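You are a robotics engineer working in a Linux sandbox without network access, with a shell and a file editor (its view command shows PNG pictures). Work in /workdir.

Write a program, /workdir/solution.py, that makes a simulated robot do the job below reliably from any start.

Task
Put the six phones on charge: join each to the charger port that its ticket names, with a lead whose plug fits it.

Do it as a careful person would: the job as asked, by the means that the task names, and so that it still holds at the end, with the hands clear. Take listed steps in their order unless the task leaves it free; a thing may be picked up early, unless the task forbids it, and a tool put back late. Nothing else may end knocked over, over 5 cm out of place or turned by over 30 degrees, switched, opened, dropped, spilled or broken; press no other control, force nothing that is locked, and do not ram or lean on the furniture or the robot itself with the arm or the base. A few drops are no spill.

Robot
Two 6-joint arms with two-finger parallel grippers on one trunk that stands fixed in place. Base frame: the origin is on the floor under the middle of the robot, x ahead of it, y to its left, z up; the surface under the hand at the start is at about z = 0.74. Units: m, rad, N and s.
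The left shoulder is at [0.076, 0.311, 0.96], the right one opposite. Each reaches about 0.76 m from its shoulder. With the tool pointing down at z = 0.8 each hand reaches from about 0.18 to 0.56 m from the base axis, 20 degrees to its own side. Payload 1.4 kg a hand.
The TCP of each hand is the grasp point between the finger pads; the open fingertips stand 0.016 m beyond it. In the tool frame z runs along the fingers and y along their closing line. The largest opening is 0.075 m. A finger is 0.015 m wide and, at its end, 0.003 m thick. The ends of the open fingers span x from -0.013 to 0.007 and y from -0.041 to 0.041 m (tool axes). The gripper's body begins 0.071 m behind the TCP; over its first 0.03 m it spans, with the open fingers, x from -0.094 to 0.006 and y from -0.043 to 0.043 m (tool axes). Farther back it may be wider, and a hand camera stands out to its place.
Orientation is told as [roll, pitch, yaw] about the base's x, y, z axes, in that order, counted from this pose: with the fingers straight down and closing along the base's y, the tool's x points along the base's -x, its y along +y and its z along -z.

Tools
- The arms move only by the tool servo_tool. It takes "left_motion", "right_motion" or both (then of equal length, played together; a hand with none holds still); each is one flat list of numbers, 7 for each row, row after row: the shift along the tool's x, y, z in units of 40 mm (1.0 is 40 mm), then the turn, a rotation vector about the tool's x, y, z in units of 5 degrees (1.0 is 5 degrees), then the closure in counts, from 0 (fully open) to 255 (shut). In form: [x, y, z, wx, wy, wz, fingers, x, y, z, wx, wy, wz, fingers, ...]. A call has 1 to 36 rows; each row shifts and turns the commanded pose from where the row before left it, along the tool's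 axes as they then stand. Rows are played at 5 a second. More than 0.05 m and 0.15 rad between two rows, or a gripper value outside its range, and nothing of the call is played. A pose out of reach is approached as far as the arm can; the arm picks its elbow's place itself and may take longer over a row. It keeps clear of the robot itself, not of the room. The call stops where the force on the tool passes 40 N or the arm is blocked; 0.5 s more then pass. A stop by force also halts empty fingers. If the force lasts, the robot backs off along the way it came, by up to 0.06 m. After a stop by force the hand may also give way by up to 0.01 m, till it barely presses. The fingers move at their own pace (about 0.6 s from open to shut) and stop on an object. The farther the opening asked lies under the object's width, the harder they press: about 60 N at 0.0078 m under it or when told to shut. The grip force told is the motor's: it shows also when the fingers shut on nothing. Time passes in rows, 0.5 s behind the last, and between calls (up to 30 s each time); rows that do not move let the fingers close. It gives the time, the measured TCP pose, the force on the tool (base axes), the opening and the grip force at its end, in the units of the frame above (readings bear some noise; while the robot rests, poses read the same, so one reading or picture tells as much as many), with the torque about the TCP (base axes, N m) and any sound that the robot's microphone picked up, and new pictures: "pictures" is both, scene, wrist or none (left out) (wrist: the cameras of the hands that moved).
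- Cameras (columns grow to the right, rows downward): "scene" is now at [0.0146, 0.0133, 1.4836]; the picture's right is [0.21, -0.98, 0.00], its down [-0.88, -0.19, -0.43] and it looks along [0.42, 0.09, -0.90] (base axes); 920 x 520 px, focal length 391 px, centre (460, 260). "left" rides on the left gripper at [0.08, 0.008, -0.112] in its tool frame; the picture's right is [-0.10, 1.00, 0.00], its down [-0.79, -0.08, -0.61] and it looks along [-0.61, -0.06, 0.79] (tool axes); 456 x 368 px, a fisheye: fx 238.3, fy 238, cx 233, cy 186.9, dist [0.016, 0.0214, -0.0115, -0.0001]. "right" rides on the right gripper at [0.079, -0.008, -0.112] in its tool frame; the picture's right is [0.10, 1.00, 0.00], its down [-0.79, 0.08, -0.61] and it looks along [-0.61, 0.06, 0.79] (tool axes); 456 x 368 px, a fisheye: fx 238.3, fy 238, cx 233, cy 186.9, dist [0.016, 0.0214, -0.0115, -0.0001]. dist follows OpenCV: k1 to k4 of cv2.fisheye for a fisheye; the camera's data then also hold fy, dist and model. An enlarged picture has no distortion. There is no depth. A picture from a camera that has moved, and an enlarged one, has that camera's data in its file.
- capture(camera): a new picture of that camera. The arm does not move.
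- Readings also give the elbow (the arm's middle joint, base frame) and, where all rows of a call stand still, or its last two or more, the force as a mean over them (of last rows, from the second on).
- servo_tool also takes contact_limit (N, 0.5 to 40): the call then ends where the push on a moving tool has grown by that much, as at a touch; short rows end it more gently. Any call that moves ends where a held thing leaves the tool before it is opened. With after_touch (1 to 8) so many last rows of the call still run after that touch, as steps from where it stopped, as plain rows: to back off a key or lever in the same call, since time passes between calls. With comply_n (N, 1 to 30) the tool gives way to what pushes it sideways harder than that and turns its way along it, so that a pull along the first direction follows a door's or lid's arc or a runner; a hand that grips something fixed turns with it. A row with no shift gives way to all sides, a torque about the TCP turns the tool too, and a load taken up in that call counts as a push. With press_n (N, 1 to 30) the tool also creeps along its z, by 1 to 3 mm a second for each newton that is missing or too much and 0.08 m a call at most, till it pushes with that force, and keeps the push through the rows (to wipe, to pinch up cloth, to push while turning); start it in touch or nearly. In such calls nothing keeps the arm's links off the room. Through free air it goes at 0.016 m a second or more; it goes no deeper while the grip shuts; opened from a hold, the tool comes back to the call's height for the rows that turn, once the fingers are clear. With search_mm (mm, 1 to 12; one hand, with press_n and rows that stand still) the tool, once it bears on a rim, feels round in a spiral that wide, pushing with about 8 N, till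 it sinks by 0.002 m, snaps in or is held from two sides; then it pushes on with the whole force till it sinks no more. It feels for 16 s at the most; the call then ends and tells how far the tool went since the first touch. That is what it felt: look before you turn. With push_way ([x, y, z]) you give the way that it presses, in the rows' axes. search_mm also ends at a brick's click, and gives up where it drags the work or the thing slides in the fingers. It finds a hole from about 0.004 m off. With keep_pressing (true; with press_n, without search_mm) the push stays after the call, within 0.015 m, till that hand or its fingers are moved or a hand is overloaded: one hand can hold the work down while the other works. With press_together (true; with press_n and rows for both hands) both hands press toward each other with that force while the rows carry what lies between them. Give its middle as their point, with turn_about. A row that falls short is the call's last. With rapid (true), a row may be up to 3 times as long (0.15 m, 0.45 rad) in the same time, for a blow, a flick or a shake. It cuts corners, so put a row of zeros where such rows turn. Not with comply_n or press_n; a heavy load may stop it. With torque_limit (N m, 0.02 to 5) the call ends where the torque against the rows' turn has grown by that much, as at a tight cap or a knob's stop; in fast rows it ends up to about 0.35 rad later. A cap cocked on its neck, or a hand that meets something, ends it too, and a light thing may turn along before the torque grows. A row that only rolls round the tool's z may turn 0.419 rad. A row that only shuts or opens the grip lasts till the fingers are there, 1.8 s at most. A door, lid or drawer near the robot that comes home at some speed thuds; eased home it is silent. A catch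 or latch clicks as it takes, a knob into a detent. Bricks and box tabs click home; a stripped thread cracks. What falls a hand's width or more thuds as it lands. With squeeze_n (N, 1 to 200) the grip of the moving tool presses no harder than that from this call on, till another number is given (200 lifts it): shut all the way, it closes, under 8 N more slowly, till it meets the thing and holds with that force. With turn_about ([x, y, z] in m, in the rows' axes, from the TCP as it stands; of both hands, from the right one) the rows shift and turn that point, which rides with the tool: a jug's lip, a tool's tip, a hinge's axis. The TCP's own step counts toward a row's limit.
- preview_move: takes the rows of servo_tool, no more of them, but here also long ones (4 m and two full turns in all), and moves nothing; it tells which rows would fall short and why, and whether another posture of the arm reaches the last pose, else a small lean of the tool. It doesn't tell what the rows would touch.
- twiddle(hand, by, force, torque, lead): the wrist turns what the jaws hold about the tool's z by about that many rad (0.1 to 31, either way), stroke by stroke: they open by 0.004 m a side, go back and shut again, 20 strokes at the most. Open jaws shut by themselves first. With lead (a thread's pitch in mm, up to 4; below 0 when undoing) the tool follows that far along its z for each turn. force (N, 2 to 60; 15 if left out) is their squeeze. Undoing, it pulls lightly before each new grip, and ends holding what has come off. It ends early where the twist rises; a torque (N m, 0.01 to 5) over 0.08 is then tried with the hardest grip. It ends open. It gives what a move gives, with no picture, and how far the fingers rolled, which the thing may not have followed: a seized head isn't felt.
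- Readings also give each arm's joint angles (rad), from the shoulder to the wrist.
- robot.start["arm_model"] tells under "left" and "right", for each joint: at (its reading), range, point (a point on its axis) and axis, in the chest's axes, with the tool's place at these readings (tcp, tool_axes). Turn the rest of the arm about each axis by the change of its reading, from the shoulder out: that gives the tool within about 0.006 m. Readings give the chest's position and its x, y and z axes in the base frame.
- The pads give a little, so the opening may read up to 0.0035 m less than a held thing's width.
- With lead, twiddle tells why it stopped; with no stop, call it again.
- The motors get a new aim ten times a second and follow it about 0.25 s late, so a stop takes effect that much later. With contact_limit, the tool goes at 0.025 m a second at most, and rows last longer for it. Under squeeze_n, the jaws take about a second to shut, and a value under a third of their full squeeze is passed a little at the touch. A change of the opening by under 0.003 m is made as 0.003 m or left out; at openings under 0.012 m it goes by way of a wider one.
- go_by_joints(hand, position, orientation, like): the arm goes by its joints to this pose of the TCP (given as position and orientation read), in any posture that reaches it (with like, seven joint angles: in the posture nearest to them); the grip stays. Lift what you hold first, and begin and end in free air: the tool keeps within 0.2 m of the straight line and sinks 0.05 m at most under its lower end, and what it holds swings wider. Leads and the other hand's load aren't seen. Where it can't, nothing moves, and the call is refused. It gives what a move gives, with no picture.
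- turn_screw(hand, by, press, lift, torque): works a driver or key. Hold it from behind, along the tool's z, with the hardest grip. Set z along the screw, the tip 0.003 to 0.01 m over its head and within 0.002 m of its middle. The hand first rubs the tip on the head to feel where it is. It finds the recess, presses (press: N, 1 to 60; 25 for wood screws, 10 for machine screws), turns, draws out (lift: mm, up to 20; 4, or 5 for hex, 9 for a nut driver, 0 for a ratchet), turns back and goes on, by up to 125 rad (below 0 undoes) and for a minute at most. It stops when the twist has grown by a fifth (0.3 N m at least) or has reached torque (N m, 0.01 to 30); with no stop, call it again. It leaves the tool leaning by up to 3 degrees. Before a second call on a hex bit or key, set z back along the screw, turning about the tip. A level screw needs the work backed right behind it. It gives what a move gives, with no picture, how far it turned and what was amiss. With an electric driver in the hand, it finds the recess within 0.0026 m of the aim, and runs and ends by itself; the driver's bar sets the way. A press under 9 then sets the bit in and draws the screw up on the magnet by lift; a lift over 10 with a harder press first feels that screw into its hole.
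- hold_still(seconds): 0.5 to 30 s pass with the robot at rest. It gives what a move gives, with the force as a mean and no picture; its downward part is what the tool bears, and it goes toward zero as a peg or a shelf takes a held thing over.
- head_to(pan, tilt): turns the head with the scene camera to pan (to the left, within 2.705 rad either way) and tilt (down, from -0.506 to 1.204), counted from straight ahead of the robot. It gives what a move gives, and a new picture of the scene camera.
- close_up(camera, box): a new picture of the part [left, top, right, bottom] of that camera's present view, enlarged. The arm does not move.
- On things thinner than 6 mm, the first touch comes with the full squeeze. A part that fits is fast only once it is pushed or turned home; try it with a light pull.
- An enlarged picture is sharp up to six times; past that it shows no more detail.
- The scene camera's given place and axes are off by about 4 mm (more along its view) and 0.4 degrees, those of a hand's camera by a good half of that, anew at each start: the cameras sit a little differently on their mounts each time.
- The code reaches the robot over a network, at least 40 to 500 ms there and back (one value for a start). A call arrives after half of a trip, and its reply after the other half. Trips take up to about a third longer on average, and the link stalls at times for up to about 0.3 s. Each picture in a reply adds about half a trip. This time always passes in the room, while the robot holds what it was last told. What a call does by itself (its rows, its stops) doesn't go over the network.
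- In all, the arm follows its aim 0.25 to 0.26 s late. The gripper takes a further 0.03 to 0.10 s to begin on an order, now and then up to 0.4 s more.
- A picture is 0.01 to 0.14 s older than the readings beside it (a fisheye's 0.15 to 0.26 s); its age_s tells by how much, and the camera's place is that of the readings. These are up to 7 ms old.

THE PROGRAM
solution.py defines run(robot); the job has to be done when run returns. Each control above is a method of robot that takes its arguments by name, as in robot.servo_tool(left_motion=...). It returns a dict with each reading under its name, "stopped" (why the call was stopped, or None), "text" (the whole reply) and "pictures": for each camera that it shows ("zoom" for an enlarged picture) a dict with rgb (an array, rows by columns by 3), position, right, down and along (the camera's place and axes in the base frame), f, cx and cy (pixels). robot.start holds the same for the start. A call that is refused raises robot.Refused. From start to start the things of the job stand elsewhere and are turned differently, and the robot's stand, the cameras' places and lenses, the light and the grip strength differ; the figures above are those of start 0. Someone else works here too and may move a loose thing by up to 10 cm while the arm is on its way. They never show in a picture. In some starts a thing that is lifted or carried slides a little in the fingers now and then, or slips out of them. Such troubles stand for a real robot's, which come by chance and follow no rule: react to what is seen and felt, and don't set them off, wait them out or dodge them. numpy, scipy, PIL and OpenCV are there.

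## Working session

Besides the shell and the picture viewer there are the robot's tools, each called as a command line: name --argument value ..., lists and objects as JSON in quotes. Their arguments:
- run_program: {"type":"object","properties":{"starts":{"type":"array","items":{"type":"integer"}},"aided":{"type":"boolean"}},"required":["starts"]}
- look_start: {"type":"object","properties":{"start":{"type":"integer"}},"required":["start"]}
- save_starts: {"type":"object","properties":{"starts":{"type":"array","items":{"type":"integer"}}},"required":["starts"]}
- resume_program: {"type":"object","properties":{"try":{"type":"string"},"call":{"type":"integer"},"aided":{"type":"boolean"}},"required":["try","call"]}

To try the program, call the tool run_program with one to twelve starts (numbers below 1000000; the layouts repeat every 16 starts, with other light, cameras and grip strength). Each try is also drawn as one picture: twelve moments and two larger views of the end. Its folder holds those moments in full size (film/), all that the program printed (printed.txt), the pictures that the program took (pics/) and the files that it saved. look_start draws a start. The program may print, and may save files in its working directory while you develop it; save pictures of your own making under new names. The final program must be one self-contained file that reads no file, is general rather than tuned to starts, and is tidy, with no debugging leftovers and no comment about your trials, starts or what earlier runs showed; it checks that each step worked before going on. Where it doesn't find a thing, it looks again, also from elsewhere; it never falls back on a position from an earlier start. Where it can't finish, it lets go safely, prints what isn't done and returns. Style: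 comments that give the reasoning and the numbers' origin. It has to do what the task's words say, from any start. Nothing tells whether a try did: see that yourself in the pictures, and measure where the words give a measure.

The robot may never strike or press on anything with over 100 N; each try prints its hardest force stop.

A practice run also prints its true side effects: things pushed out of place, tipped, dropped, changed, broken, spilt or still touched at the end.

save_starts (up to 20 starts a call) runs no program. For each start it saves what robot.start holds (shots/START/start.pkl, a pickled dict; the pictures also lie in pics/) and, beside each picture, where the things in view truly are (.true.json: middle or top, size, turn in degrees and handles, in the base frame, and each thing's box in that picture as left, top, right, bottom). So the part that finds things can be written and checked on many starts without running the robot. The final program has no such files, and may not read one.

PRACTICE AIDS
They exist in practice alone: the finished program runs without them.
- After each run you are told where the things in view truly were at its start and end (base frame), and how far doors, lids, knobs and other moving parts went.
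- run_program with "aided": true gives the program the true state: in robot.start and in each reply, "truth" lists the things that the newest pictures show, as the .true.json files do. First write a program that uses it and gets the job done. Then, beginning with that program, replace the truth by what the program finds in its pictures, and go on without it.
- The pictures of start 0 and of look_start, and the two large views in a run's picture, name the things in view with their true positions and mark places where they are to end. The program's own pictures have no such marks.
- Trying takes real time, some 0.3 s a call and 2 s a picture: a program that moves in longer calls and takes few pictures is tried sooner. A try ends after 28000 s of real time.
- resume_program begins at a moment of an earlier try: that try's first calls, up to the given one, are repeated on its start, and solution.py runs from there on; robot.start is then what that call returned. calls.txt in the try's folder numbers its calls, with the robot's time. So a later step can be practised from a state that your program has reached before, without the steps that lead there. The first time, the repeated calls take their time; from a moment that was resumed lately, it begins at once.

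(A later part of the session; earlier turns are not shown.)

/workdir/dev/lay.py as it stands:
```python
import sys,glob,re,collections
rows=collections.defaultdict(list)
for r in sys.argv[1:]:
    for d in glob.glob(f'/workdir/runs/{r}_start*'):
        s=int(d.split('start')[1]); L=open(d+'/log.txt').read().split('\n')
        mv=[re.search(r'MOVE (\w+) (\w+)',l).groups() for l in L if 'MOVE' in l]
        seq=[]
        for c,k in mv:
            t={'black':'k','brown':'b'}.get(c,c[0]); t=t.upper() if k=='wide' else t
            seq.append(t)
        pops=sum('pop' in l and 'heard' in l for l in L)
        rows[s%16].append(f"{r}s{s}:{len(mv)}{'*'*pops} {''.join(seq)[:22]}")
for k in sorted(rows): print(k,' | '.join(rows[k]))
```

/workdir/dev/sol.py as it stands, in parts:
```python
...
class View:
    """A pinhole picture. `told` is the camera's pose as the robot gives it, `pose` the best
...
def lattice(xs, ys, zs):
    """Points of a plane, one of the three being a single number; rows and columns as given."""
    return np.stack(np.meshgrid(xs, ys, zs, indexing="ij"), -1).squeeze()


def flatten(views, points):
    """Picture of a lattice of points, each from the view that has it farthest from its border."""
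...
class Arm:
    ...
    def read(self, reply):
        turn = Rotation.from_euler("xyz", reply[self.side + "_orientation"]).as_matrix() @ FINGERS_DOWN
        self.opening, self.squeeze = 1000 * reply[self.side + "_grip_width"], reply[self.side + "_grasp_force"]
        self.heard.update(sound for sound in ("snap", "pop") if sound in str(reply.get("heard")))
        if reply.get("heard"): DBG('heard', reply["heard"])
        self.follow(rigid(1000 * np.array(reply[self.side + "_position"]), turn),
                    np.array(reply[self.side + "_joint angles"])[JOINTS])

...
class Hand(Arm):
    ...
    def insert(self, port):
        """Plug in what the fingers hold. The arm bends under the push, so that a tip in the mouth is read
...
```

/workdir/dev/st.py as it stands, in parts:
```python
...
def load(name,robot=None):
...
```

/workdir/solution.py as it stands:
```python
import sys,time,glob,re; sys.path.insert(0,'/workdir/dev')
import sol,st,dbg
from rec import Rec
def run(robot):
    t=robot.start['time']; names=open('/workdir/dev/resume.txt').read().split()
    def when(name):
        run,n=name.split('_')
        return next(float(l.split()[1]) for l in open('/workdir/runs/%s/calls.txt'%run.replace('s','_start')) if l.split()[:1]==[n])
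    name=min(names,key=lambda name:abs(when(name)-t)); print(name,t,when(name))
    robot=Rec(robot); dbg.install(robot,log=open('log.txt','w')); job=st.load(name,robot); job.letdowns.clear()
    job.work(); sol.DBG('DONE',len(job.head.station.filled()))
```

resume_program --try "055_start195" --call 543

```text
start 195: the program ran to its end; ended at 1131 s after 24 calls; force stops 0; side effects: none; picture: runs/058_start195/film.png
truly, at the start (base frame, m): white lead middle [0.354, 0.02, 0.744]; white wide plug middle [0.498, -0.008, 0.744], turned -109.0 degrees; white small plug middle [0.477, -0.046, 0.744], turned -106.0 degrees; black lead middle [0.358, 0.369, 0.742]; black wide plug middle [0.498, 0.394, 0.744], turned -88.0 degrees; black pin plug middle [0.504, 0.352, 0.744], turned -88.0 degrees; yellow lead middle [0.301, -0.305, 0.742]; yellow wide plug middle [0.407, -0.209, 0.744], turned -56.0 degrees; yellow small plug middle [0.431, -0.244, 0.744], turned -56.0 degrees; teal lead middle [0.331, 0.234, 0.742]; teal wide plug middle [0.469, 0.198, 0.744], turned -113.0 degrees; teal small plug middle [0.453, 0.159, 0.744], turned -113.0 degrees; pink lead middle [0.296, 0.034, 0.743]; pink wide plug middle [0.428, 0.087, 0.744], turned -77.0 degrees; pink small plug middle [0.44, 0.049, 0.744], turned -76.0 degrees; brown lead middle [0.261, -0.032, 0.742]
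truly, at the end (base frame, m): white lead middle [0.446, -0.019, 0.756]; white wide plug middle [0.531, 0.105, 0.772], turned -90.0 degrees; white small plug middle [0.531, -0.146, 0.772], turned -90.0 degrees; black lead middle [0.426, 0.139, 0.754]; black wide plug middle [0.53, 0.003, 0.772], turned -91.0 degrees; black pin plug middle [0.535, 0.272, 0.772], turned -90.0 degrees; yellow lead middle [0.399, -0.133, 0.752]; yellow wide plug middle [0.53, -0.031, 0.772], turned -90.0 degrees; yellow small plug middle [0.531, -0.234, 0.772], turned -90.0 degrees; teal lead middle [0.433, 0.215, 0.752]; teal wide plug middle [0.53, 0.071, 0.772], turned -90.0 degrees; teal small plug middle [0.531, 0.36, 0.772], turned -90.0 degrees; pink lead middle [0.459, 0.017, 0.761]; pink wide plug middle [0.53, -0.065, 0.772], turned -90.0 degrees; pink small plug middle [0.531, 0.185, 0.772], turned -89.0 degrees; brown lead middle [0.464, -0.109, 0.764]
055s195_543 1084.3 1084.3
```

```bash
cd /workdir && for r in 057_start215 058_start195; do echo == $r; cut -c1-150 runs/$r/log.txt | grep -E 'droop|MOVE|RESULT|SETBACK|DONE|NOTE|\] grip' | head -30; done
```

```text
== 057_start215
[4] MOVE yellow wide plug reseat charger port 5 ['right']
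[10] NOTE droop 1.00 [-1.63  0.22 -0.13] [-0.2  -4.99 -2.86]
[12] grip 14.6 51.3
[14] RESULT yellow wide plug rock 3 [10.22 -0.11  2.28] False
[24] MOVE brown wide plug [-63. -44.] 80 charger port 3 ['r'] q1.41 land 0 slide 2 room -2  
[24] NOTE tow right [ -78. -120.] [ 30. -74.] -3 
[31] NOTE tow grip 2.8 8.1
[40] MOVE brown wide plug [ -35. -103.] 84 charger port 3 ['r'] q1.49 land 0 slide 14 room 7  HOLD5/-12
[50] grip 14.9 50.5
[66] RESULT brown wide plug rock 3 [12.95  1.83  2.32] True
[76] MOVE pink wide plug reseat charger port 6 ['right']
[82] NOTE droop 1.00 [-0.82  0.4  -0.05] [ 0.05 -2.88 -2.36]
[84] grip 14.9 50.5
[86] RESULT pink wide plug rock 3 [10.19 -0.14  2.05] False
[96] MOVE white small plug reseat phone 4 from the left ['right']
[102] NOTE droop 1.00 [-0.95 -0.66  0.17] [-0.67  0.55  6.02]
[104] grip 11.2 49.3
[106] RESULT white small plug rock 3 [ 6.94 -0.55  0.43] False
[116] DONE 12
== 058_start195
[4] MOVE white wide plug reseat charger port 1 ['left']
[10] NOTE droop 1.00 [-0.95 -0.31  0.02] [0.07 0.98 4.88]
[12] grip 14.8 49.7
[14] RESULT white wide plug rock 3 [ 9.44 -1.1   0.72] False
[24] DONE 12
```

```bash
cd /workdir && rm -rf src_058 && cp -r src src_058 && python3 dev/final.py solution.py && cp solution.py dev/final_059.py && wc -l solution.py && grep -nE 'DBG|SHOW|open\(|pickle|truth' solution.py | head; python3 -c "import ast;ast.parse(open('/workdir/solution.py').read())"; head -40 solution.py
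```

```text
1875 lines
1874 solution.py
"""Put six phones on charge.

The head camera finds the charger and the phones, reads the tickets, and after every step shows where
the leads lie. A hand takes a plug off the mat, sees with its own camera how the plug sits and where
the port is, rubs the tip over the port till it catches, and pushes till the catch is heard to snap.
A step that fails leaves the hand empty and parked, and the next look at the table decides what follows.

Lengths are in mm and angles in rad, unless said otherwise. Poses are 4 x 4 matrices. The station frame
has its origin on the mat under the middle of the charger's face, x into the charger, y to the left, z up.
"""
from collections import Counter
from contextlib import contextmanager, suppress
from copy import copy
from functools import cache
from itertools import product

import cv2
import numpy as np
from scipy import ndimage
from scipy.linalg import block_diag
from scipy.optimize import linear_sum_assignment
from scipy.spatial.transform import Rotation

DEG = np.pi / 180
X, Y, Z = np.eye(3)


class Setback(Exception):
    """A step did not work out; the hand has to let go and the table be looked at anew."""


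# ---------------------------------------------------------------- geometry

def rigid(shift=(0, 0, 0), turn=np.eye(3)):
    pose = np.eye(4)
    pose[:3, :3], pose[:3, 3] = turn, shift
    return pose


def turned(axis, angle):
```

run_program --starts '[240,241,242,243,244,245,246,247,248,249,250,251]'

```text
start 240: the program ran to its end; ended at 760 s after 503 calls; force stops 0; side effects: none; picture: runs/059_start240/film.png
truly, at the start (base frame, m): white lead middle [0.346, -0.005, 0.742]; white wide plug middle [0.488, -0.021, 0.744], turned -105.0 degrees; white small plug middle [0.478, -0.062, 0.744], turned -105.0 degrees; black lead middle [0.37, 0.342, 0.742]; black wide plug middle [0.514, 0.342, 0.744], turned -98.0 degrees; black pin plug middle [0.511, 0.3, 0.744], turned -98.0 degrees; yellow lead middle [0.37, -0.192, 0.742]; yellow wide plug middle [0.514, -0.171, 0.744], turned -112.0 degrees; yellow small plug middle [0.499, -0.21, 0.744], turned -112.0 degrees; teal lead middle [0.333, 0.289, 0.743]; teal wide plug middle [0.468, 0.248, 0.744], turned -110.0 degrees; teal small plug middle [0.455, 0.208, 0.744], turned -117.0 degrees; pink lead middle [0.301, 0.136, 0.742]; pink wide plug middle [0.433, 0.081, 0.744], turned -121.0 degrees; pink small plug middle [0.412, 0.044, 0.744], turned -121.0 degrees; brown lead middle [0.275, -0.083, 0.742]
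truly, at the end (base frame, m): white lead middle [0.407, -0.02, 0.75]; white wide plug middle [0.531, 0.105, 0.772], turned -90.0 degrees; white small plug middle [0.532, -0.146, 0.772], turned -90.0 degrees; black lead middle [0.441, 0.149, 0.757]; black wide plug middle [0.531, 0.003, 0.772], turned -90.0 degrees; black pin plug middle [0.535, 0.272, 0.772], turned -90.0 degrees; yellow lead middle [0.403, -0.152, 0.752]; yellow wide plug middle [0.531, -0.031, 0.772], turned -90.0 degrees; yellow small plug middle [0.532, -0.234, 0.772], turned -90.0 degrees; teal lead middle [0.435, 0.208, 0.755]; teal wide plug middle [0.531, 0.071, 0.772], turned -90.0 degrees; teal small plug middle [0.531, 0.36, 0.772], turned -90.0 degrees; pink lead middle [0.423, 0.06, 0.755]; pink wide plug middle [0.53, -0.065, 0.772], turned -90.0 degrees; pink small plug middle [0.531, 0.186, 0.772], turned -90.0 degrees; brown lead middle [0.43, -0.142, 0.754]

start 241: the program ran to its end; ended at 794 s after 518 calls; force stops 0; side effects: none; picture: runs/059_start241/film.png
truly, at the start (base frame, m): white lead middle [0.309, 0.044, 0.742]; white wide plug middle [0.45, 0.021, 0.744], turned -108.0 degrees; white small plug middle [0.438, -0.019, 0.744], turned -108.0 degrees; black lead middle [0.308, 0.218, 0.742]; black wide plug middle [0.422, 0.305, 0.745], turned -64.0 degrees; black pin plug middle [0.446, 0.27, 0.744], turned -62.0 degrees; yellow lead middle [0.32, -0.236, 0.743]; yellow wide plug middle [0.461, -0.241, 0.744], turned -98.0 degrees; yellow small plug middle [0.458, -0.283, 0.744], turned -100.0 degrees; teal lead middle [0.297, 0.246, 0.743]; teal wide plug middle [0.438, 0.21, 0.745], turned -115.0 degrees; teal small plug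 middle [0.417, 0.169, 0.744], turned -111.0 degrees; pink lead middle [0.365, 0.107, 0.743]; pink wide plug middle [0.494, 0.176, 0.744], turned -94.0 degrees; pink small plug middle [0.492, 0.134, 0.744], turned -94.0 degrees; brown lead middle [0.295, -0.193, 0.742]
truly, at the end (base frame, m): white lead middle [0.406, -0.023, 0.751]; white wide plug middle [0.531, 0.105, 0.772], turned -90.0 degrees; white small plug middle [0.531, -0.146, 0.772], turned -90.0 degrees; black lead middle [0.432, 0.137, 0.752]; black wide plug middle [0.531, 0.003, 0.772], turned -90.0 degrees; black pin plug middle [0.535, 0.271, 0.772], turned -89.0 degrees; yellow lead middle [0.399, -0.131, 0.753]; yellow wide plug middle [0.53, -0.031, 0.772], turned -90.0 degrees; yellow small plug middle [0.531, -0.234, 0.772], turned -90.0 degrees; teal lead middle [0.431, 0.217, 0.754]; teal wide plug middle [0.531, 0.071, 0.772], turned -90.0 degrees; teal small plug middle [0.532, 0.359, 0.772], turned -90.0 degrees; pink lead middle [0.427, 0.056, 0.753]; pink wide plug middle [0.531, -0.065, 0.772], turned -90.0 degrees; pink small plug middle [0.531, 0.186, 0.772], turned -90.0 degrees; brown lead middle [0.429, -0.144, 0.755]

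start 242: the program ran to its end; ended at 792 s after 546 calls; force stops 0; side effects: none; picture: runs/059_start242/film.png
truly, at the start (base frame, m): white lead middle [0.325, 0.043, 0.743]; white wide plug middle [0.465, 0.013, 0.744], turned -112.0 degrees; white small plug middle [0.451, -0.027, 0.744], turned -111.0 degrees; black lead middle [0.337, 0.402, 0.742]; black wide plug middle [0.468, 0.344, 0.744], turned -122.0 degrees; black pin plug middle [0.449, 0.306, 0.744], turned -122.0 degrees; yellow lead middle [0.273, -0.22, 0.742]; yellow wide plug middle [0.413, -0.247, 0.744], turned -110.0 degrees; yellow small plug middle [0.4, -0.287, 0.744], turned -110.0 degrees; teal lead middle [0.313, 0.187, 0.742]; teal wide plug middle [0.45, 0.231, 0.744], turned -81.0 degrees; teal small plug middle [0.457, 0.189, 0.744], turned -81.0 degrees; pink lead middle [0.311, 0.113, 0.743]; pink wide plug middle [0.456, 0.128, 0.744], turned -91.0 degrees; pink small plug middle [0.45, 0.088, 0.744], turned -92.0 degrees; brown lead middle [0.337, -0.193, 0.742]
truly, at the end (base frame, m): white lead middle [0.411, -0.017, 0.75]; white wide plug middle [0.531, 0.105, 0.772], turned -90.0 degrees; white small plug middle [0.531, -0.146, 0.772], turned -90.0 degrees; black lead middle [0.417, 0.142, 0.76]; black wide plug middle [0.53, 0.003, 0.772], turned -91.0 degrees; black pin plug middle [0.535, 0.272, 0.772], turned 89.0 degrees; yellow lead middle [0.399, -0.129, 0.752]; yellow wide plug middle [0.53, -0.031, 0.772], turned -90.0 degrees; yellow small plug middle [0.531, -0.234, 0.772], turned -90.0 degrees; teal lead middle [0.438, 0.214, 0.755]; teal wide plug middle [0.531, 0.071, 0.772], turned -90.0 degrees; teal small plug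 middle [0.531, 0.359, 0.772], turned -90.0 degrees; pink lead middle [0.431, 0.057, 0.754]; pink wide plug middle [0.53, -0.065, 0.772], turned -92.0 degrees; pink small plug middle [0.532, 0.186, 0.771], turned -90.0 degrees; brown lead middle [0.432, -0.138, 0.754]

start 243: the program ran to its end; ended at 847 s after 565 calls; force stops 0; side effects: none; picture: runs/059_start243/film.png
truly, at the start (base frame, m): white lead middle [0.354, 0.02, 0.744]; white wide plug middle [0.498, -0.008, 0.744], turned -109.0 degrees; white small plug middle [0.477, -0.046, 0.744], turned -106.0 degrees; black lead middle [0.358, 0.369, 0.742]; black wide plug middle [0.498, 0.394, 0.744], turned -88.0 degrees; black pin plug middle [0.504, 0.352, 0.744], turned -88.0 degrees; yellow lead middle [0.301, -0.305, 0.742]; yellow wide plug middle [0.407, -0.209, 0.744], turned -56.0 degrees; yellow small plug middle [0.431, -0.244, 0.744], turned -56.0 degrees; teal lead middle [0.331, 0.234, 0.742]; teal wide plug middle [0.469, 0.198, 0.744], turned -113.0 degrees; teal small plug middle [0.453, 0.159, 0.744], turned -113.0 degrees; pink lead middle [0.296, 0.034, 0.743]; pink wide plug middle [0.428, 0.087, 0.744], turned -77.0 degrees; pink small plug middle [0.44, 0.049, 0.744], turned -76.0 degrees; brown lead middle [0.261, -0.032, 0.742]
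truly, at the end (base frame, m): white lead middle [0.447, -0.007, 0.76]; white wide plug middle [0.531, 0.105, 0.772], turned -90.0 degrees; white small plug middle [0.531, -0.146, 0.772], turned -90.0 degrees; black lead middle [0.427, 0.139, 0.755]; black wide plug middle [0.53, 0.003, 0.772], turned -90.0 degrees; black pin plug middle [0.535, 0.272, 0.772], turned -90.0 degrees; yellow lead middle [0.399, -0.134, 0.751]; yellow wide plug middle [0.53, -0.031, 0.772], turned -90.0 degrees; yellow small plug middle [0.531, -0.234, 0.772], turned -90.0 degrees; teal lead middle [0.433, 0.215, 0.752]; teal wide plug middle [0.531, 0.071, 0.772], turned -90.0 degrees; teal small plug middle [0.531, 0.36, 0.772], turned -89.0 degrees; pink lead middle [0.453, 0.024, 0.763]; pink wide plug middle [0.531, -0.065, 0.772], turned -90.0 degrees; pink small plug middle [0.532, 0.185, 0.772], turned -89.0 degrees; brown lead middle [0.46, -0.111, 0.762]

start 244: the program ran to its end; ended at 808 s after 555 calls; force stops 0; side effects: none; picture: runs/059_start244/film.png
truly, at the start (base frame, m): white lead middle [0.309, -0.064, 0.742]; white wide plug middle [0.451, -0.047, 0.744], turned -92.0 degrees; white small plug middle [0.45, -0.089, 0.744], turned -92.0 degrees; black lead middle [0.337, 0.281, 0.742]; black wide plug middle [0.479, 0.293, 0.744], turned -94.0 degrees; black pin plug middle [0.481, 0.25, 0.744], turned -94.0 degrees; yellow lead middle [0.315, -0.32, 0.742]; yellow wide plug middle [0.453, -0.284, 0.744], turned -84.0 degrees; yellow small plug middle [0.458, -0.326, 0.744], turned -84.0 degrees; teal lead middle [0.362, 0.137, 0.742]; teal wide plug middle [0.483, 0.213, 0.744], turned -66.0 degrees; teal small plug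 middle [0.501, 0.175, 0.744], turned -66.0 degrees; pink lead middle [0.294, 0.036, 0.742]; pink wide plug middle [0.434, 0.066, 0.744], turned -87.0 degrees; pink small plug middle [0.437, 0.024, 0.744], turned -87.0 degrees; brown lead middle [0.372, -0.169, 0.742]
truly, at the end (base frame, m): white lead middle [0.406, -0.018, 0.752]; white wide plug middle [0.531, 0.105, 0.772], turned -90.0 degrees; white small plug middle [0.531, -0.146, 0.772], turned -90.0 degrees; black lead middle [0.437, 0.14, 0.752]; black wide plug middle [0.53, 0.003, 0.772], turned -91.0 degrees; black pin plug middle [0.535, 0.272, 0.772], turned -90.0 degrees; yellow lead middle [0.399, -0.131, 0.752]; yellow wide plug middle [0.53, -0.031, 0.772], turned -89.0 degrees; yellow small plug middle [0.531, -0.234, 0.771], turned -90.0 degrees; teal lead middle [0.442, 0.207, 0.757]; teal wide plug middle [0.531, 0.071, 0.772], turned -90.0 degrees; teal small plug middle [0.531, 0.359, 0.772], turned -89.0 degrees; pink lead middle [0.424, 0.06, 0.752]; pink wide plug middle [0.53, -0.065, 0.772], turned -90.0 degrees; pink small plug middle [0.531, 0.186, 0.772], turned -90.0 degrees; brown lead middle [0.43, -0.142, 0.753]

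start 245: the program ran to its end; ended at 801 s after 539 calls; force stops 0; side effects: none; picture: runs/059_start245/film.png
truly, at the start (base frame, m): white lead middle [0.296, 0.008, 0.742]; white wide plug middle [0.438, 0.022, 0.744], turned -93.0 degrees; white small plug middle [0.437, -0.02, 0.744], turned -93.0 degrees; black lead middle [0.298, 0.276, 0.742]; black wide plug middle [0.416, 0.358, 0.744], turned -65.0 degrees; black pin plug middle [0.438, 0.322, 0.744], turned -63.0 degrees; yellow lead middle [0.318, -0.215, 0.743]; yellow wide plug middle [0.454, -0.248, 0.744], turned -109.0 degrees; yellow small plug middle [0.445, -0.29, 0.744], turned -114.0 degrees; teal lead middle [0.377, 0.253, 0.743]; teal wide plug middle [0.517, 0.234, 0.744], turned -103.0 degrees; teal small plug middle [0.509, 0.193, 0.744], turned -108.0 degrees; pink lead middle [0.333, 0.159, 0.742]; pink wide plug middle [0.474, 0.131, 0.744], turned -110.0 degrees; pink small plug middle [0.46, 0.091, 0.744], turned -110.0 degrees; brown lead middle [0.278, -0.153, 0.742]
truly, at the end (base frame, m): white lead middle [0.406, -0.019, 0.751]; white wide plug middle [0.531, 0.105, 0.772], turned -90.0 degrees; white small plug middle [0.532, -0.146, 0.772], turned -90.0 degrees; black lead middle [0.428, 0.144, 0.755]; black wide plug middle [0.53, 0.003, 0.772], turned -90.0 degrees; black pin plug middle [0.535, 0.272, 0.771], turned -90.0 degrees; yellow lead middle [0.4, -0.13, 0.751]; yellow wide plug middle [0.53, -0.031, 0.772], turned -90.0 degrees; yellow small plug middle [0.531, -0.234, 0.772], turned -90.0 degrees; teal lead middle [0.455, 0.211, 0.755]; teal wide plug middle [0.53, 0.071, 0.772], turned -90.0 degrees; teal small plug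 middle [0.531, 0.36, 0.772], turned -90.0 degrees; pink lead middle [0.423, 0.061, 0.754]; pink wide plug middle [0.53, -0.065, 0.772], turned -91.0 degrees; pink small plug middle [0.532, 0.186, 0.772], turned -90.0 degrees; brown lead middle [0.429, -0.139, 0.755]

start 246: the program ran to its end; ended at 2011 s after 1490 calls; force stops 0; side effects: none; picture: runs/059_start246/film.png
truly, at the start (base frame, m): white lead middle [0.354, -0.001, 0.743]; white wide plug middle [0.491, -0.037, 0.744], turned -112.0 degrees; white small plug middle [0.478, -0.077, 0.744], turned -113.0 degrees; black lead middle [0.359, 0.327, 0.742]; black wide plug middle [0.495, 0.371, 0.744], turned -80.0 degrees; black pin plug middle [0.507, 0.33, 0.744], turned -80.0 degrees; yellow lead middle [0.278, -0.307, 0.742]; yellow wide plug middle [0.396, -0.226, 0.744], turned -64.0 degrees; yellow small plug middle [0.415, -0.263, 0.744], turned -64.0 degrees; teal lead middle [0.362, 0.175, 0.742]; teal wide plug middle [0.488, 0.185, 0.744], turned -66.0 degrees; teal small plug middle [0.506, 0.147, 0.744], turned -67.0 degrees; pink lead middle [0.332, 0.044, 0.743]; pink wide plug middle [0.45, 0.126, 0.744], turned -66.0 degrees; pink small plug middle [0.468, 0.088, 0.744], turned -64.0 degrees; brown lead middle [0.324, -0.142, 0.742]
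truly, at the end (base frame, m): white lead middle [0.421, 0.04, 0.76]; white wide plug middle [0.53, 0.104, 0.771], turned -86.0 degrees; white small plug middle [0.375, -0.088, 0.749], turned -158.0 degrees; black lead middle [0.425, 0.133, 0.76]; black wide plug middle [0.53, 0.003, 0.772], turned -93.0 degrees; black pin plug middle [0.535, 0.272, 0.772], turned -90.0 degrees; yellow lead middle [0.399, -0.129, 0.755]; yellow wide plug middle [0.53, -0.031, 0.772], turned -90.0 degrees; yellow small plug middle [0.531, -0.234, 0.772], turned -90.0 degrees; teal lead middle [0.483, 0.212, 0.763]; teal wide plug middle [0.53, 0.071, 0.772], turned -90.0 degrees; teal small plug middle [0.531, 0.36, 0.772], turned -89.0 degrees; pink lead middle [0.425, 0.07, 0.762]; pink wide plug middle [0.53, -0.065, 0.772], turned -90.0 degrees; pink small plug middle [0.531, 0.185, 0.771], turned -88.0 degrees; brown lead middle [0.432, -0.128, 0.764]
Not done: phone 4 from the left is not joined to charger port 1 (the fingers did not close on one cord).

start 247: the program ran to its end; ended at 1629 s after 1109 calls; force stops 0; side effects: none; picture: runs/059_start247/film.png
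truly, at the start (base frame, m): white lead middle [0.324, 0.064, 0.744]; white wide plug middle [0.455, 0.006, 0.744], turned -122.0 degrees; white small plug middle [0.433, -0.029, 0.744], turned -123.0 degrees; black lead middle [0.297, 0.249, 0.742]; black wide plug middle [0.414, 0.332, 0.744], turned -63.0 degrees; black pin plug middle [0.437, 0.297, 0.744], turned -63.0 degrees; yellow lead middle [0.317, -0.173, 0.743]; yellow wide plug middle [0.458, -0.207, 0.744], turned -112.0 degrees; yellow small plug middle [0.437, -0.247, 0.744], turned -108.0 degrees; teal lead middle [0.367, 0.109, 0.743]; teal wide plug middle [0.487, 0.187, 0.744], turned -67.0 degrees; teal small plug middle [0.505, 0.15, 0.744], turned -67.0 degrees; pink lead middle [0.311, 0.1, 0.745]; pink wide plug middle [0.447, 0.146, 0.744], turned -79.0 degrees; pink small plug middle [0.454, 0.104, 0.744], turned -78.0 degrees; brown lead middle [0.304, -0.196, 0.743]
truly, at the end (base frame, m): white lead middle [0.421, 0.016, 0.751]; white wide plug middle [0.53, 0.105, 0.772], turned -89.0 degrees; white small plug middle [0.531, -0.146, 0.772], turned -90.0 degrees; black lead middle [0.424, 0.133, 0.754]; black wide plug middle [0.528, 0.002, 0.773], turned -89.0 degrees; black pin plug middle [0.535, 0.272, 0.772], turned -90.0 degrees; yellow lead middle [0.4, -0.143, 0.751]; yellow wide plug middle [0.531, -0.031, 0.772], turned -90.0 degrees; yellow small plug middle [0.531, -0.234, 0.772], turned -90.0 degrees; teal lead middle [0.438, 0.178, 0.766]; teal wide plug middle [0.53, 0.071, 0.772], turned -90.0 degrees; teal small plug middle [0.532, 0.36, 0.772], turned -90.0 degrees; pink lead middle [0.423, 0.059, 0.753]; pink wide plug middle [0.53, -0.065, 0.772], turned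 -90.0 degrees; pink small plug middle [0.531, 0.186, 0.772], turned -89.0 degrees; brown lead middle [0.389, 0.045, 0.751]
Not done: phone 6 from the left is not joined to charger port 3 (the arm was stopped).

start 248: the program ran to its end; ended at 798 s after 512 calls; force stops 0; side effects: none; picture: runs/059_start248/film.png
truly, at the start (base frame, m): white lead middle [0.333, -0.013, 0.742]; white wide plug middle [0.473, 0.021, 0.744], turned -86.0 degrees; white small plug middle [0.476, -0.021, 0.744], turned -86.0 degrees; black lead middle [0.343, 0.351, 0.742]; black wide plug middle [0.483, 0.379, 0.744], turned -87.0 degrees; black pin plug middle [0.49, 0.337, 0.744], turned -87.0 degrees; yellow lead middle [0.378, -0.304, 0.742]; yellow wide plug middle [0.505, -0.237, 0.744], turned -71.0 degrees; yellow small plug middle [0.519, -0.277, 0.744], turned -71.0 degrees; teal lead middle [0.326, 0.212, 0.742]; teal wide plug middle [0.462, 0.256, 0.744], turned -81.0 degrees; teal small plug middle [0.47, 0.214, 0.744], turned -81.0 degrees; pink lead middle [0.332, 0.063, 0.742]; pink wide plug middle [0.463, 0.12, 0.744], turned -73.0 degrees; pink small plug middle [0.474, 0.079, 0.744], turned -71.0 degrees; brown lead middle [0.29, -0.102, 0.742]
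truly, at the end (base frame, m): white lead middle [0.406, -0.023, 0.751]; white wide plug middle [0.531, 0.105, 0.772], turned -90.0 degrees; white small plug middle [0.531, -0.146, 0.772], turned -90.0 degrees; black lead middle [0.413, 0.153, 0.758]; black wide plug middle [0.53, 0.003, 0.772], turned -91.0 degrees; black pin plug middle [0.535, 0.272, 0.772], turned -90.0 degrees; yellow lead middle [0.399, -0.135, 0.752]; yellow wide plug middle [0.53, -0.031, 0.772], turned -89.0 degrees; yellow small plug middle [0.531, -0.234, 0.771], turned -90.0 degrees; teal lead middle [0.434, 0.212, 0.756]; teal wide plug middle [0.531, 0.071, 0.772], turned -90.0 degrees; teal small plug middle [0.531, 0.359, 0.771], turned -90.0 degrees; pink lead middle [0.422, 0.061, 0.754]; pink wide plug middle [0.53, -0.065, 0.772], turned -90.0 degrees; pink small plug middle [0.531, 0.185, 0.772], turned -90.0 degrees; brown lead middle [0.429, -0.142, 0.754]

start 249: the program ran to its end; ended at 752 s after 500 calls; force stops 0; side effects: none; picture: runs/059_start249/film.png
truly, at the start (base frame, m): white lead middle [0.313, -0.098, 0.743]; white wide plug middle [0.433, -0.012, 0.744], turned -61.0 degrees; white small plug middle [0.448, -0.06, 0.744], turned -63.0 degrees; black lead middle [0.365, 0.314, 0.742]; black wide plug middle [0.492, 0.289, 0.744], turned -89.0 degrees; black pin plug middle [0.498, 0.247, 0.744], turned -89.0 degrees; yellow lead middle [0.369, -0.37, 0.742]; yellow wide plug middle [0.486, -0.287, 0.744], turned -63.0 degrees; yellow small plug middle [0.505, -0.325, 0.744], turned -63.0 degrees; teal lead middle [0.301, 0.261, 0.742]; teal wide plug middle [0.443, 0.248, 0.744], turned -104.0 degrees; teal small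 plug middle [0.434, 0.207, 0.744], turned -104.0 degrees; pink lead middle [0.345, 0.031, 0.742]; pink wide plug middle [0.454, 0.122, 0.744], turned -59.0 degrees; pink small plug middle [0.478, 0.087, 0.744], turned -59.0 degrees; brown lead middle [0.339, -0.085, 0.743]
truly, at the end (base frame, m): white lead middle [0.48, -0.046, 0.754]; white wide plug middle [0.531, 0.105, 0.772], turned -89.0 degrees; white small plug middle [0.532, -0.146, 0.772], turned -90.0 degrees; black lead middle [0.463, 0.165, 0.762]; black wide plug middle [0.53, 0.003, 0.772], turned -90.0 degrees; black pin plug middle [0.535, 0.272, 0.772], turned -89.0 degrees; yellow lead middle [0.421, -0.134, 0.756]; yellow wide plug middle [0.531, -0.031, 0.772], turned -90.0 degrees; yellow small plug middle [0.531, -0.234, 0.772], turned -90.0 degrees; teal lead middle [0.438, 0.217, 0.754]; teal wide plug middle [0.531, 0.071, 0.772], turned -90.0 degrees; teal small plug middle [0.531, 0.36, 0.772], turned -90.0 degrees; pink lead middle [0.424, 0.06, 0.751]; pink wide plug middle [0.53, -0.065, 0.772], turned -90.0 degrees; pink small plug middle [0.531, 0.186, 0.772], turned -90.0 degrees; brown lead middle [0.479, -0.126, 0.758]

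start 250: the program ran to its end; ended at 704 s after 516 calls; force stops 0; side effects: none; picture: runs/059_start250/film.png
truly, at the start (base frame, m): white lead middle [0.346, 0.031, 0.743]; white wide plug middle [0.493, 0.008, 0.744], turned -97.0 degrees; white small plug middle [0.471, -0.022, 0.744], turned -103.0 degrees; black lead middle [0.35, 0.378, 0.742]; black wide plug middle [0.482, 0.322, 0.744], turned -121.0 degrees; black pin plug middle [0.464, 0.284, 0.744], turned -121.0 degrees; yellow lead middle [0.373, -0.31, 0.742]; yellow wide plug middle [0.505, -0.253, 0.744], turned -75.0 degrees; yellow small plug middle [0.516, -0.294, 0.744], turned -75.0 degrees; teal lead middle [0.278, 0.238, 0.742]; teal wide plug middle [0.412, 0.188, 0.744], turned -119.0 degrees; teal small plug middle [0.392, 0.151, 0.744], turned -119.0 degrees; pink lead middle [0.354, 0.07, 0.743]; pink wide plug middle [0.495, 0.093, 0.744], turned -89.0 degrees; pink small plug middle [0.497, 0.052, 0.744], turned -92.0 degrees; brown lead middle [0.356, -0.227, 0.742]
truly, at the end (base frame, m): white lead middle [0.407, -0.016, 0.751]; white wide plug middle [0.531, 0.105, 0.772], turned -90.0 degrees; white small plug middle [0.531, -0.146, 0.772], turned -90.0 degrees; black lead middle [0.429, 0.135, 0.752]; black wide plug middle [0.531, 0.003, 0.772], turned -90.0 degrees; black pin plug middle [0.535, 0.272, 0.772], turned -90.0 degrees; yellow lead middle [0.4, -0.146, 0.751]; yellow wide plug middle [0.53, -0.031, 0.772], turned -90.0 degrees; yellow small plug middle [0.531, -0.234, 0.772], turned -90.0 degrees; teal lead middle [0.431, 0.216, 0.754]; teal wide plug middle [0.531, 0.071, 0.772], turned -90.0 degrees; teal small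 plug middle [0.531, 0.36, 0.772], turned -90.0 degrees; pink lead middle [0.425, 0.057, 0.753]; pink wide plug middle [0.53, -0.065, 0.772], turned -90.0 degrees; pink small plug middle [0.531, 0.186, 0.772], turned -90.0 degrees; brown lead middle [0.429, -0.143, 0.756]

start 251: the program ran to its end; ended at 807 s after 519 calls; force stops 0; side effects: none; picture: runs/059_start251/film.png
truly, at the start (base frame, m): white lead middle [0.324, -0.053, 0.742]; white wide plug middle [0.461, -0.001, 0.744], turned -79.0 degrees; white small plug middle [0.463, -0.041, 0.744], turned -81.0 degrees; black lead middle [0.351, 0.432, 0.742]; black wide plug middle [0.476, 0.364, 0.744], turned -127.0 degrees; black pin plug middle [0.455, 0.327, 0.744], turned -127.0 degrees; yellow lead middle [0.374, -0.27, 0.742]; yellow wide plug middle [0.505, -0.212, 0.744], turned -74.0 degrees; yellow small plug middle [0.517, -0.252, 0.744], turned -74.0 degrees; teal lead middle [0.298, 0.17, 0.742]; teal wide plug middle [0.433, 0.217, 0.744], turned -79.0 degrees; teal small plug middle [0.442, 0.176, 0.744], turned -79.0 degrees; pink lead middle [0.384, 0.128, 0.742]; pink wide plug middle [0.517, 0.176, 0.744], turned -116.0 degrees; pink small plug middle [0.499, 0.138, 0.744], turned -116.0 degrees; brown lead middle [0.308, -0.093, 0.744]
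truly, at the end (base frame, m): white lead middle [0.405, -0.021, 0.751]; white wide plug middle [0.531, 0.105, 0.772], turned -90.0 degrees; white small plug middle [0.532, -0.146, 0.772], turned -90.0 degrees; black lead middle [0.442, 0.149, 0.757]; black wide plug middle [0.531, 0.003, 0.772], turned -90.0 degrees; black pin plug middle [0.535, 0.272, 0.772], turned -90.0 degrees; yellow lead middle [0.409, -0.152, 0.75]; yellow wide plug middle [0.531, -0.031, 0.772], turned -90.0 degrees; yellow small plug middle [0.531, -0.234, 0.772], turned -90.0 degrees; teal lead middle [0.435, 0.208, 0.755]; teal wide plug middle [0.531, 0.071, 0.772], turned -90.0 degrees; teal small plug middle [0.531, 0.36, 0.771], turned -90.0 degrees; pink lead middle [0.431, 0.055, 0.755]; pink wide plug middle [0.53, -0.065, 0.772], turned -90.0 degrees; pink small plug middle [0.532, 0.186, 0.772], turned -90.0 degrees; brown lead middle [0.431, -0.14, 0.751]
```

```bash
cd /workdir && python3 dev/steps.py 059; ls runs/059_start246 | head; ls runs/059_start246/pics | wc -l; sed -n 600,606p runs/059_start246/calls.txt | cut -c1-250; cat dev/steps.py; cat dev/plans.py; cat dev/ends.py
```

```text
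240 12; 241 13; 242 14; 243 16; 244 14; 245 13; 246 50; 247 42; 248 12; 249 12; 250 13; 251 13; calls.txt
film
film.png
pics
printed.txt
solution.py
1236
600 859.8 s close_up
601 859.9 s close_up
602 860.0 s close_up
603 860.1 s close_up
604 860.3 s close_up
605 860.4 s close_up
606 861.9 s go_by_joints
# usage: steps.py RUN : number of head looks (4 zooms in a row from the head camera) per try
import sys,glob,json
for d in sorted(glob.glob(f'/workdir/runs/{sys.argv[1]}_start*')):
    fs=sorted(glob.glob(d+'/pics/*_zoom.json'),key=lambda f:int(f.split('/')[-1].split('_')[0]))
    head=[json.load(open(f)) for f in fs]; head=[j.get('camera',j)['position'][2]>1.3 for j in head]
    print(d.split('start')[1], sum(a and not b for a,b in zip(head,[False]+head))-2,end='; ')
import sys,glob,cv2,numpy as np
# usage: plans.py cols run:n,n,n run:n ...   (plan pictures, cropped)
ims=[]
for a in sys.argv[2:]:
    run,ns=a.split(':'); d=glob.glob(f'/workdir/runs/{run.replace("s","_start")}')[0]
    fs=sorted(glob.glob(d+'/ov/*_plan.jpg')); num=[int(f.split('/')[-1][:4]) for f in fs]
    for n in map(int,ns.split(',')):
        k=max(i for i,m in enumerate(num) if m<=n); im=cv2.imread(fs[k])[20:340,30:-30].copy()
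        cv2.putText(im,f'{run} {num[k]}',(5,310),0,.5,(0,255,255),1); ims.append(im)
c=int(sys.argv[1]); ims+=[ims[0]*0]*(-len(ims)%c)
cv2.imwrite('/workdir/v/a.png',np.vstack([np.hstack(ims[k:k+c]) for k in range(0,len(ims),c)]))
import sys,glob,cv2,json,numpy as np
sys.path.insert(0,'/workdir/dev')
import sol
# usage: ends.py RUN [from to]  -> v/a.png : the last head close-ups, rectified on the plane of the ports
ds=sorted(glob.glob(f'/workdir/runs/{sys.argv[1]}_start*'))
if len(sys.argv)>2: ds=ds[int(sys.argv[2]):int(sys.argv[3])]
ims=[]
for d in ds:
    fs=sorted(glob.glob(d+'/pics/*_zoom.png'),key=lambda f:int(f.split('/')[-1].split('_')[0]))[-4:]
    views=[]
    for f in fs:
        j=json.load(open(f[:-3]+'json')); j=j.get('camera',j); j['rgb']=cv2.imread(f); views.append(sol.View(j))
    im=sol.flatten(views,sol.lattice(np.arange(660,370,-.9),np.arange(420,-390,-.9),775)).astype(np.uint8)
    cv2.putText(im,d.split('start')[1],(5,im.shape[0]-8),0,.7,(0,255,255),2); ims.append(im)
ims+=[ims[0]*0]*(len(ims)%2)
cv2.imwrite('/workdir/v/a.png',np.vstack([np.hstack(ims[k:k+2]) for k in range(0,len(ims),2)]))
```

View /workdir/runs/059_start246/film.png

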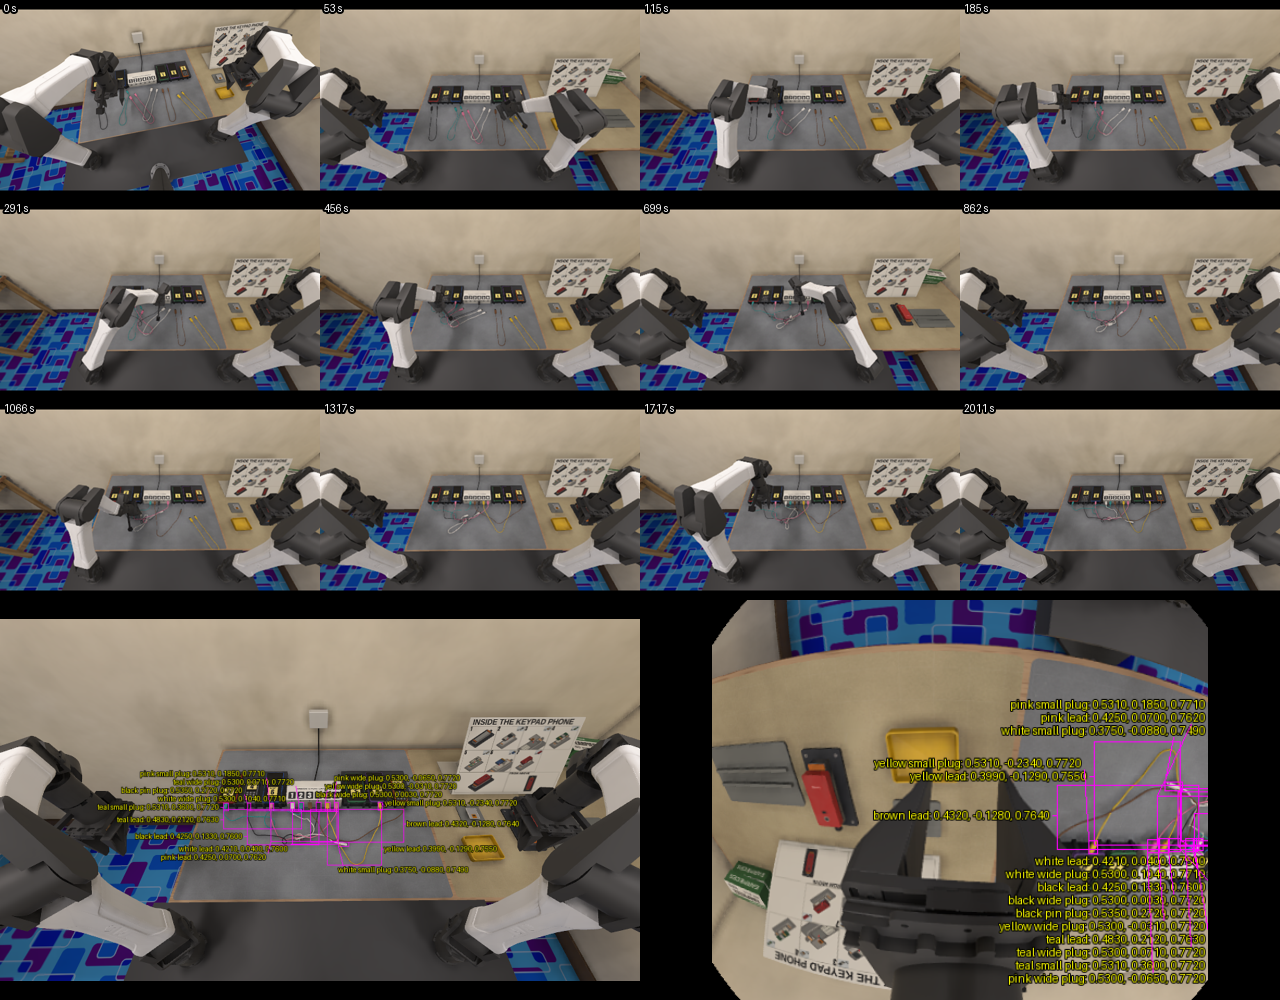

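```bash
cd /workdir && cat > dev/series.py <<'E'
import sys,glob,cv2,json,numpy as np
sys.path.insert(0,'/workdir/dev')
import sol
# usage: series.py 059s246 FROM TO [cols] [ymin ymax]  -> v/a.png : plan views of the head looks FROM..TO of a final-file run
d='/workdir/runs/'+sys.argv[1].replace('s','_start'); a,b=int(sys.argv[2]),int(sys.argv[3]); c=int(sys.argv[4]) if len(sys.argv)>4 else 3
y0,y1=(int(sys.argv[5]),int(sys.argv[6])) if len(sys.argv)>6 else (-330,400)
fs=sorted(glob.glob(d+'/pics/*_zoom.json'),key=lambda f:int(f.split('/')[-1].split('_')[0]))
js=[json.load(open(f)) for f in fs]; js=[j.get('camera',j) for j in js]; head=[j['position'][2]>1.3 for j in js]
ends=[i for i in range(len(js)) if head[i] and (i+1==len(js) or not head[i+1])]
ims=[]
for k,i in list(enumerate(ends))[a:b]:
    views=[]
    for m in range(i-3,i+1):
        j=dict(js[m]); j['rgb']=cv2.imread(fs[m][:-4]+'png'); views.append(sol.View(j))
    s=(y1-y0)/(1560//c)
    im=sol.flatten(views,sol.lattice(np.arange(580,260,-s),y1-s*np.arange(1560//c),745)).astype(np.uint8)
    cv2.putText(im,f"{k} #{fs[i].split('/')[-1].split('_')[0]}",(5,im.shape[0]-8),0,.5,(0,255,255),1); ims.append(im)
ims+=[ims[0]*0]*(-len(ims)%c)
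cv2.imwrite('/workdir/v/a.png',np.vstack([np.hstack(ims[k:k+c]) for k in range(0,len(ims),c)]))
E
python3 dev/series.py 059s246 1 19 3
```

```text
(no output)
```

View /workdir/v/a.png

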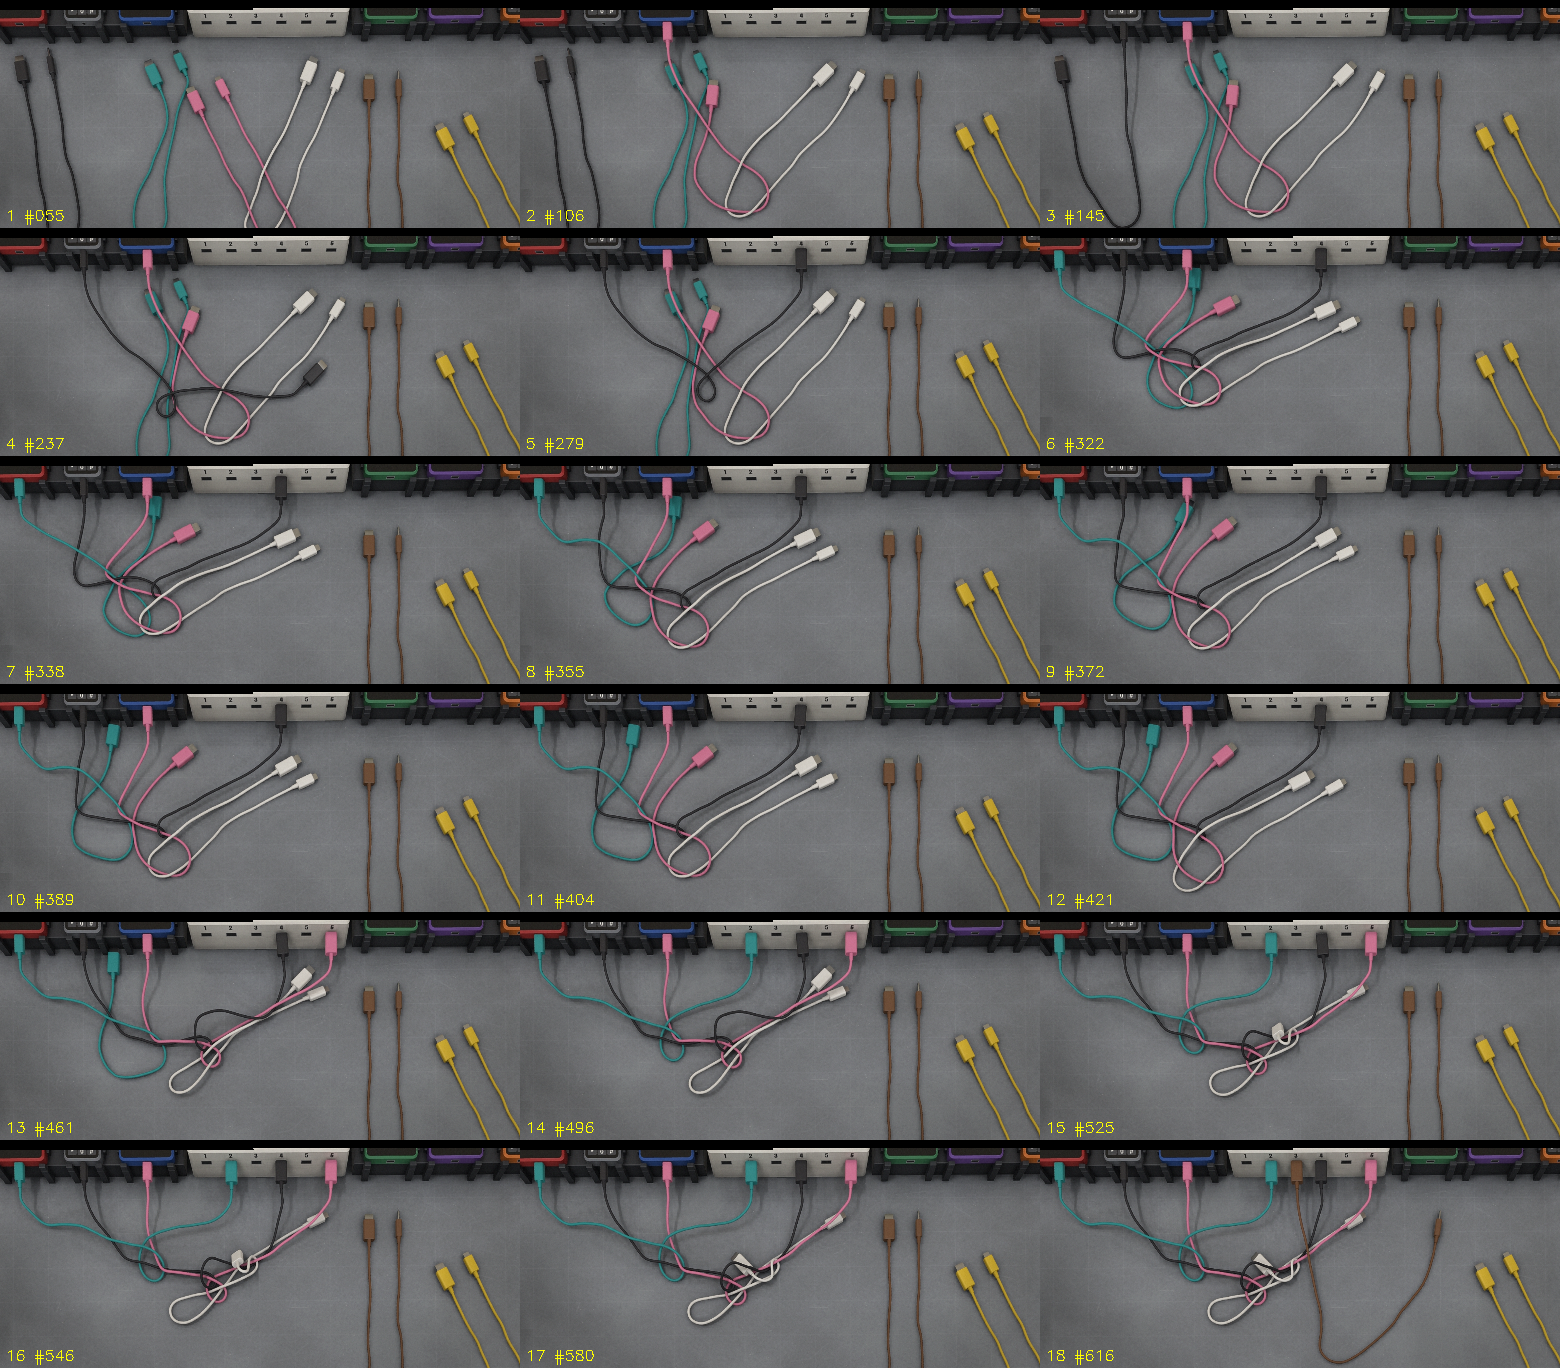

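```bash
cd /workdir && python3 dev/series.py 059s247 1 19 3; python3 dev/lay.py 050 051 052 053 054 055 2>&1 | cut -c1-200 | head -70
```

```text
Traceback (most recent call last):
  File "/workdir/dev/lay.py", line 5, in <module>
    s=int(d.split('start')[1]); L=open(d+'/log.txt').read().split('\n')
                                  ~~~~^^^^^^^^^^^^^^
FileNotFoundError: [Errno 2] No such file or directory: '/workdir/runs/053_start145/log.txt'
```

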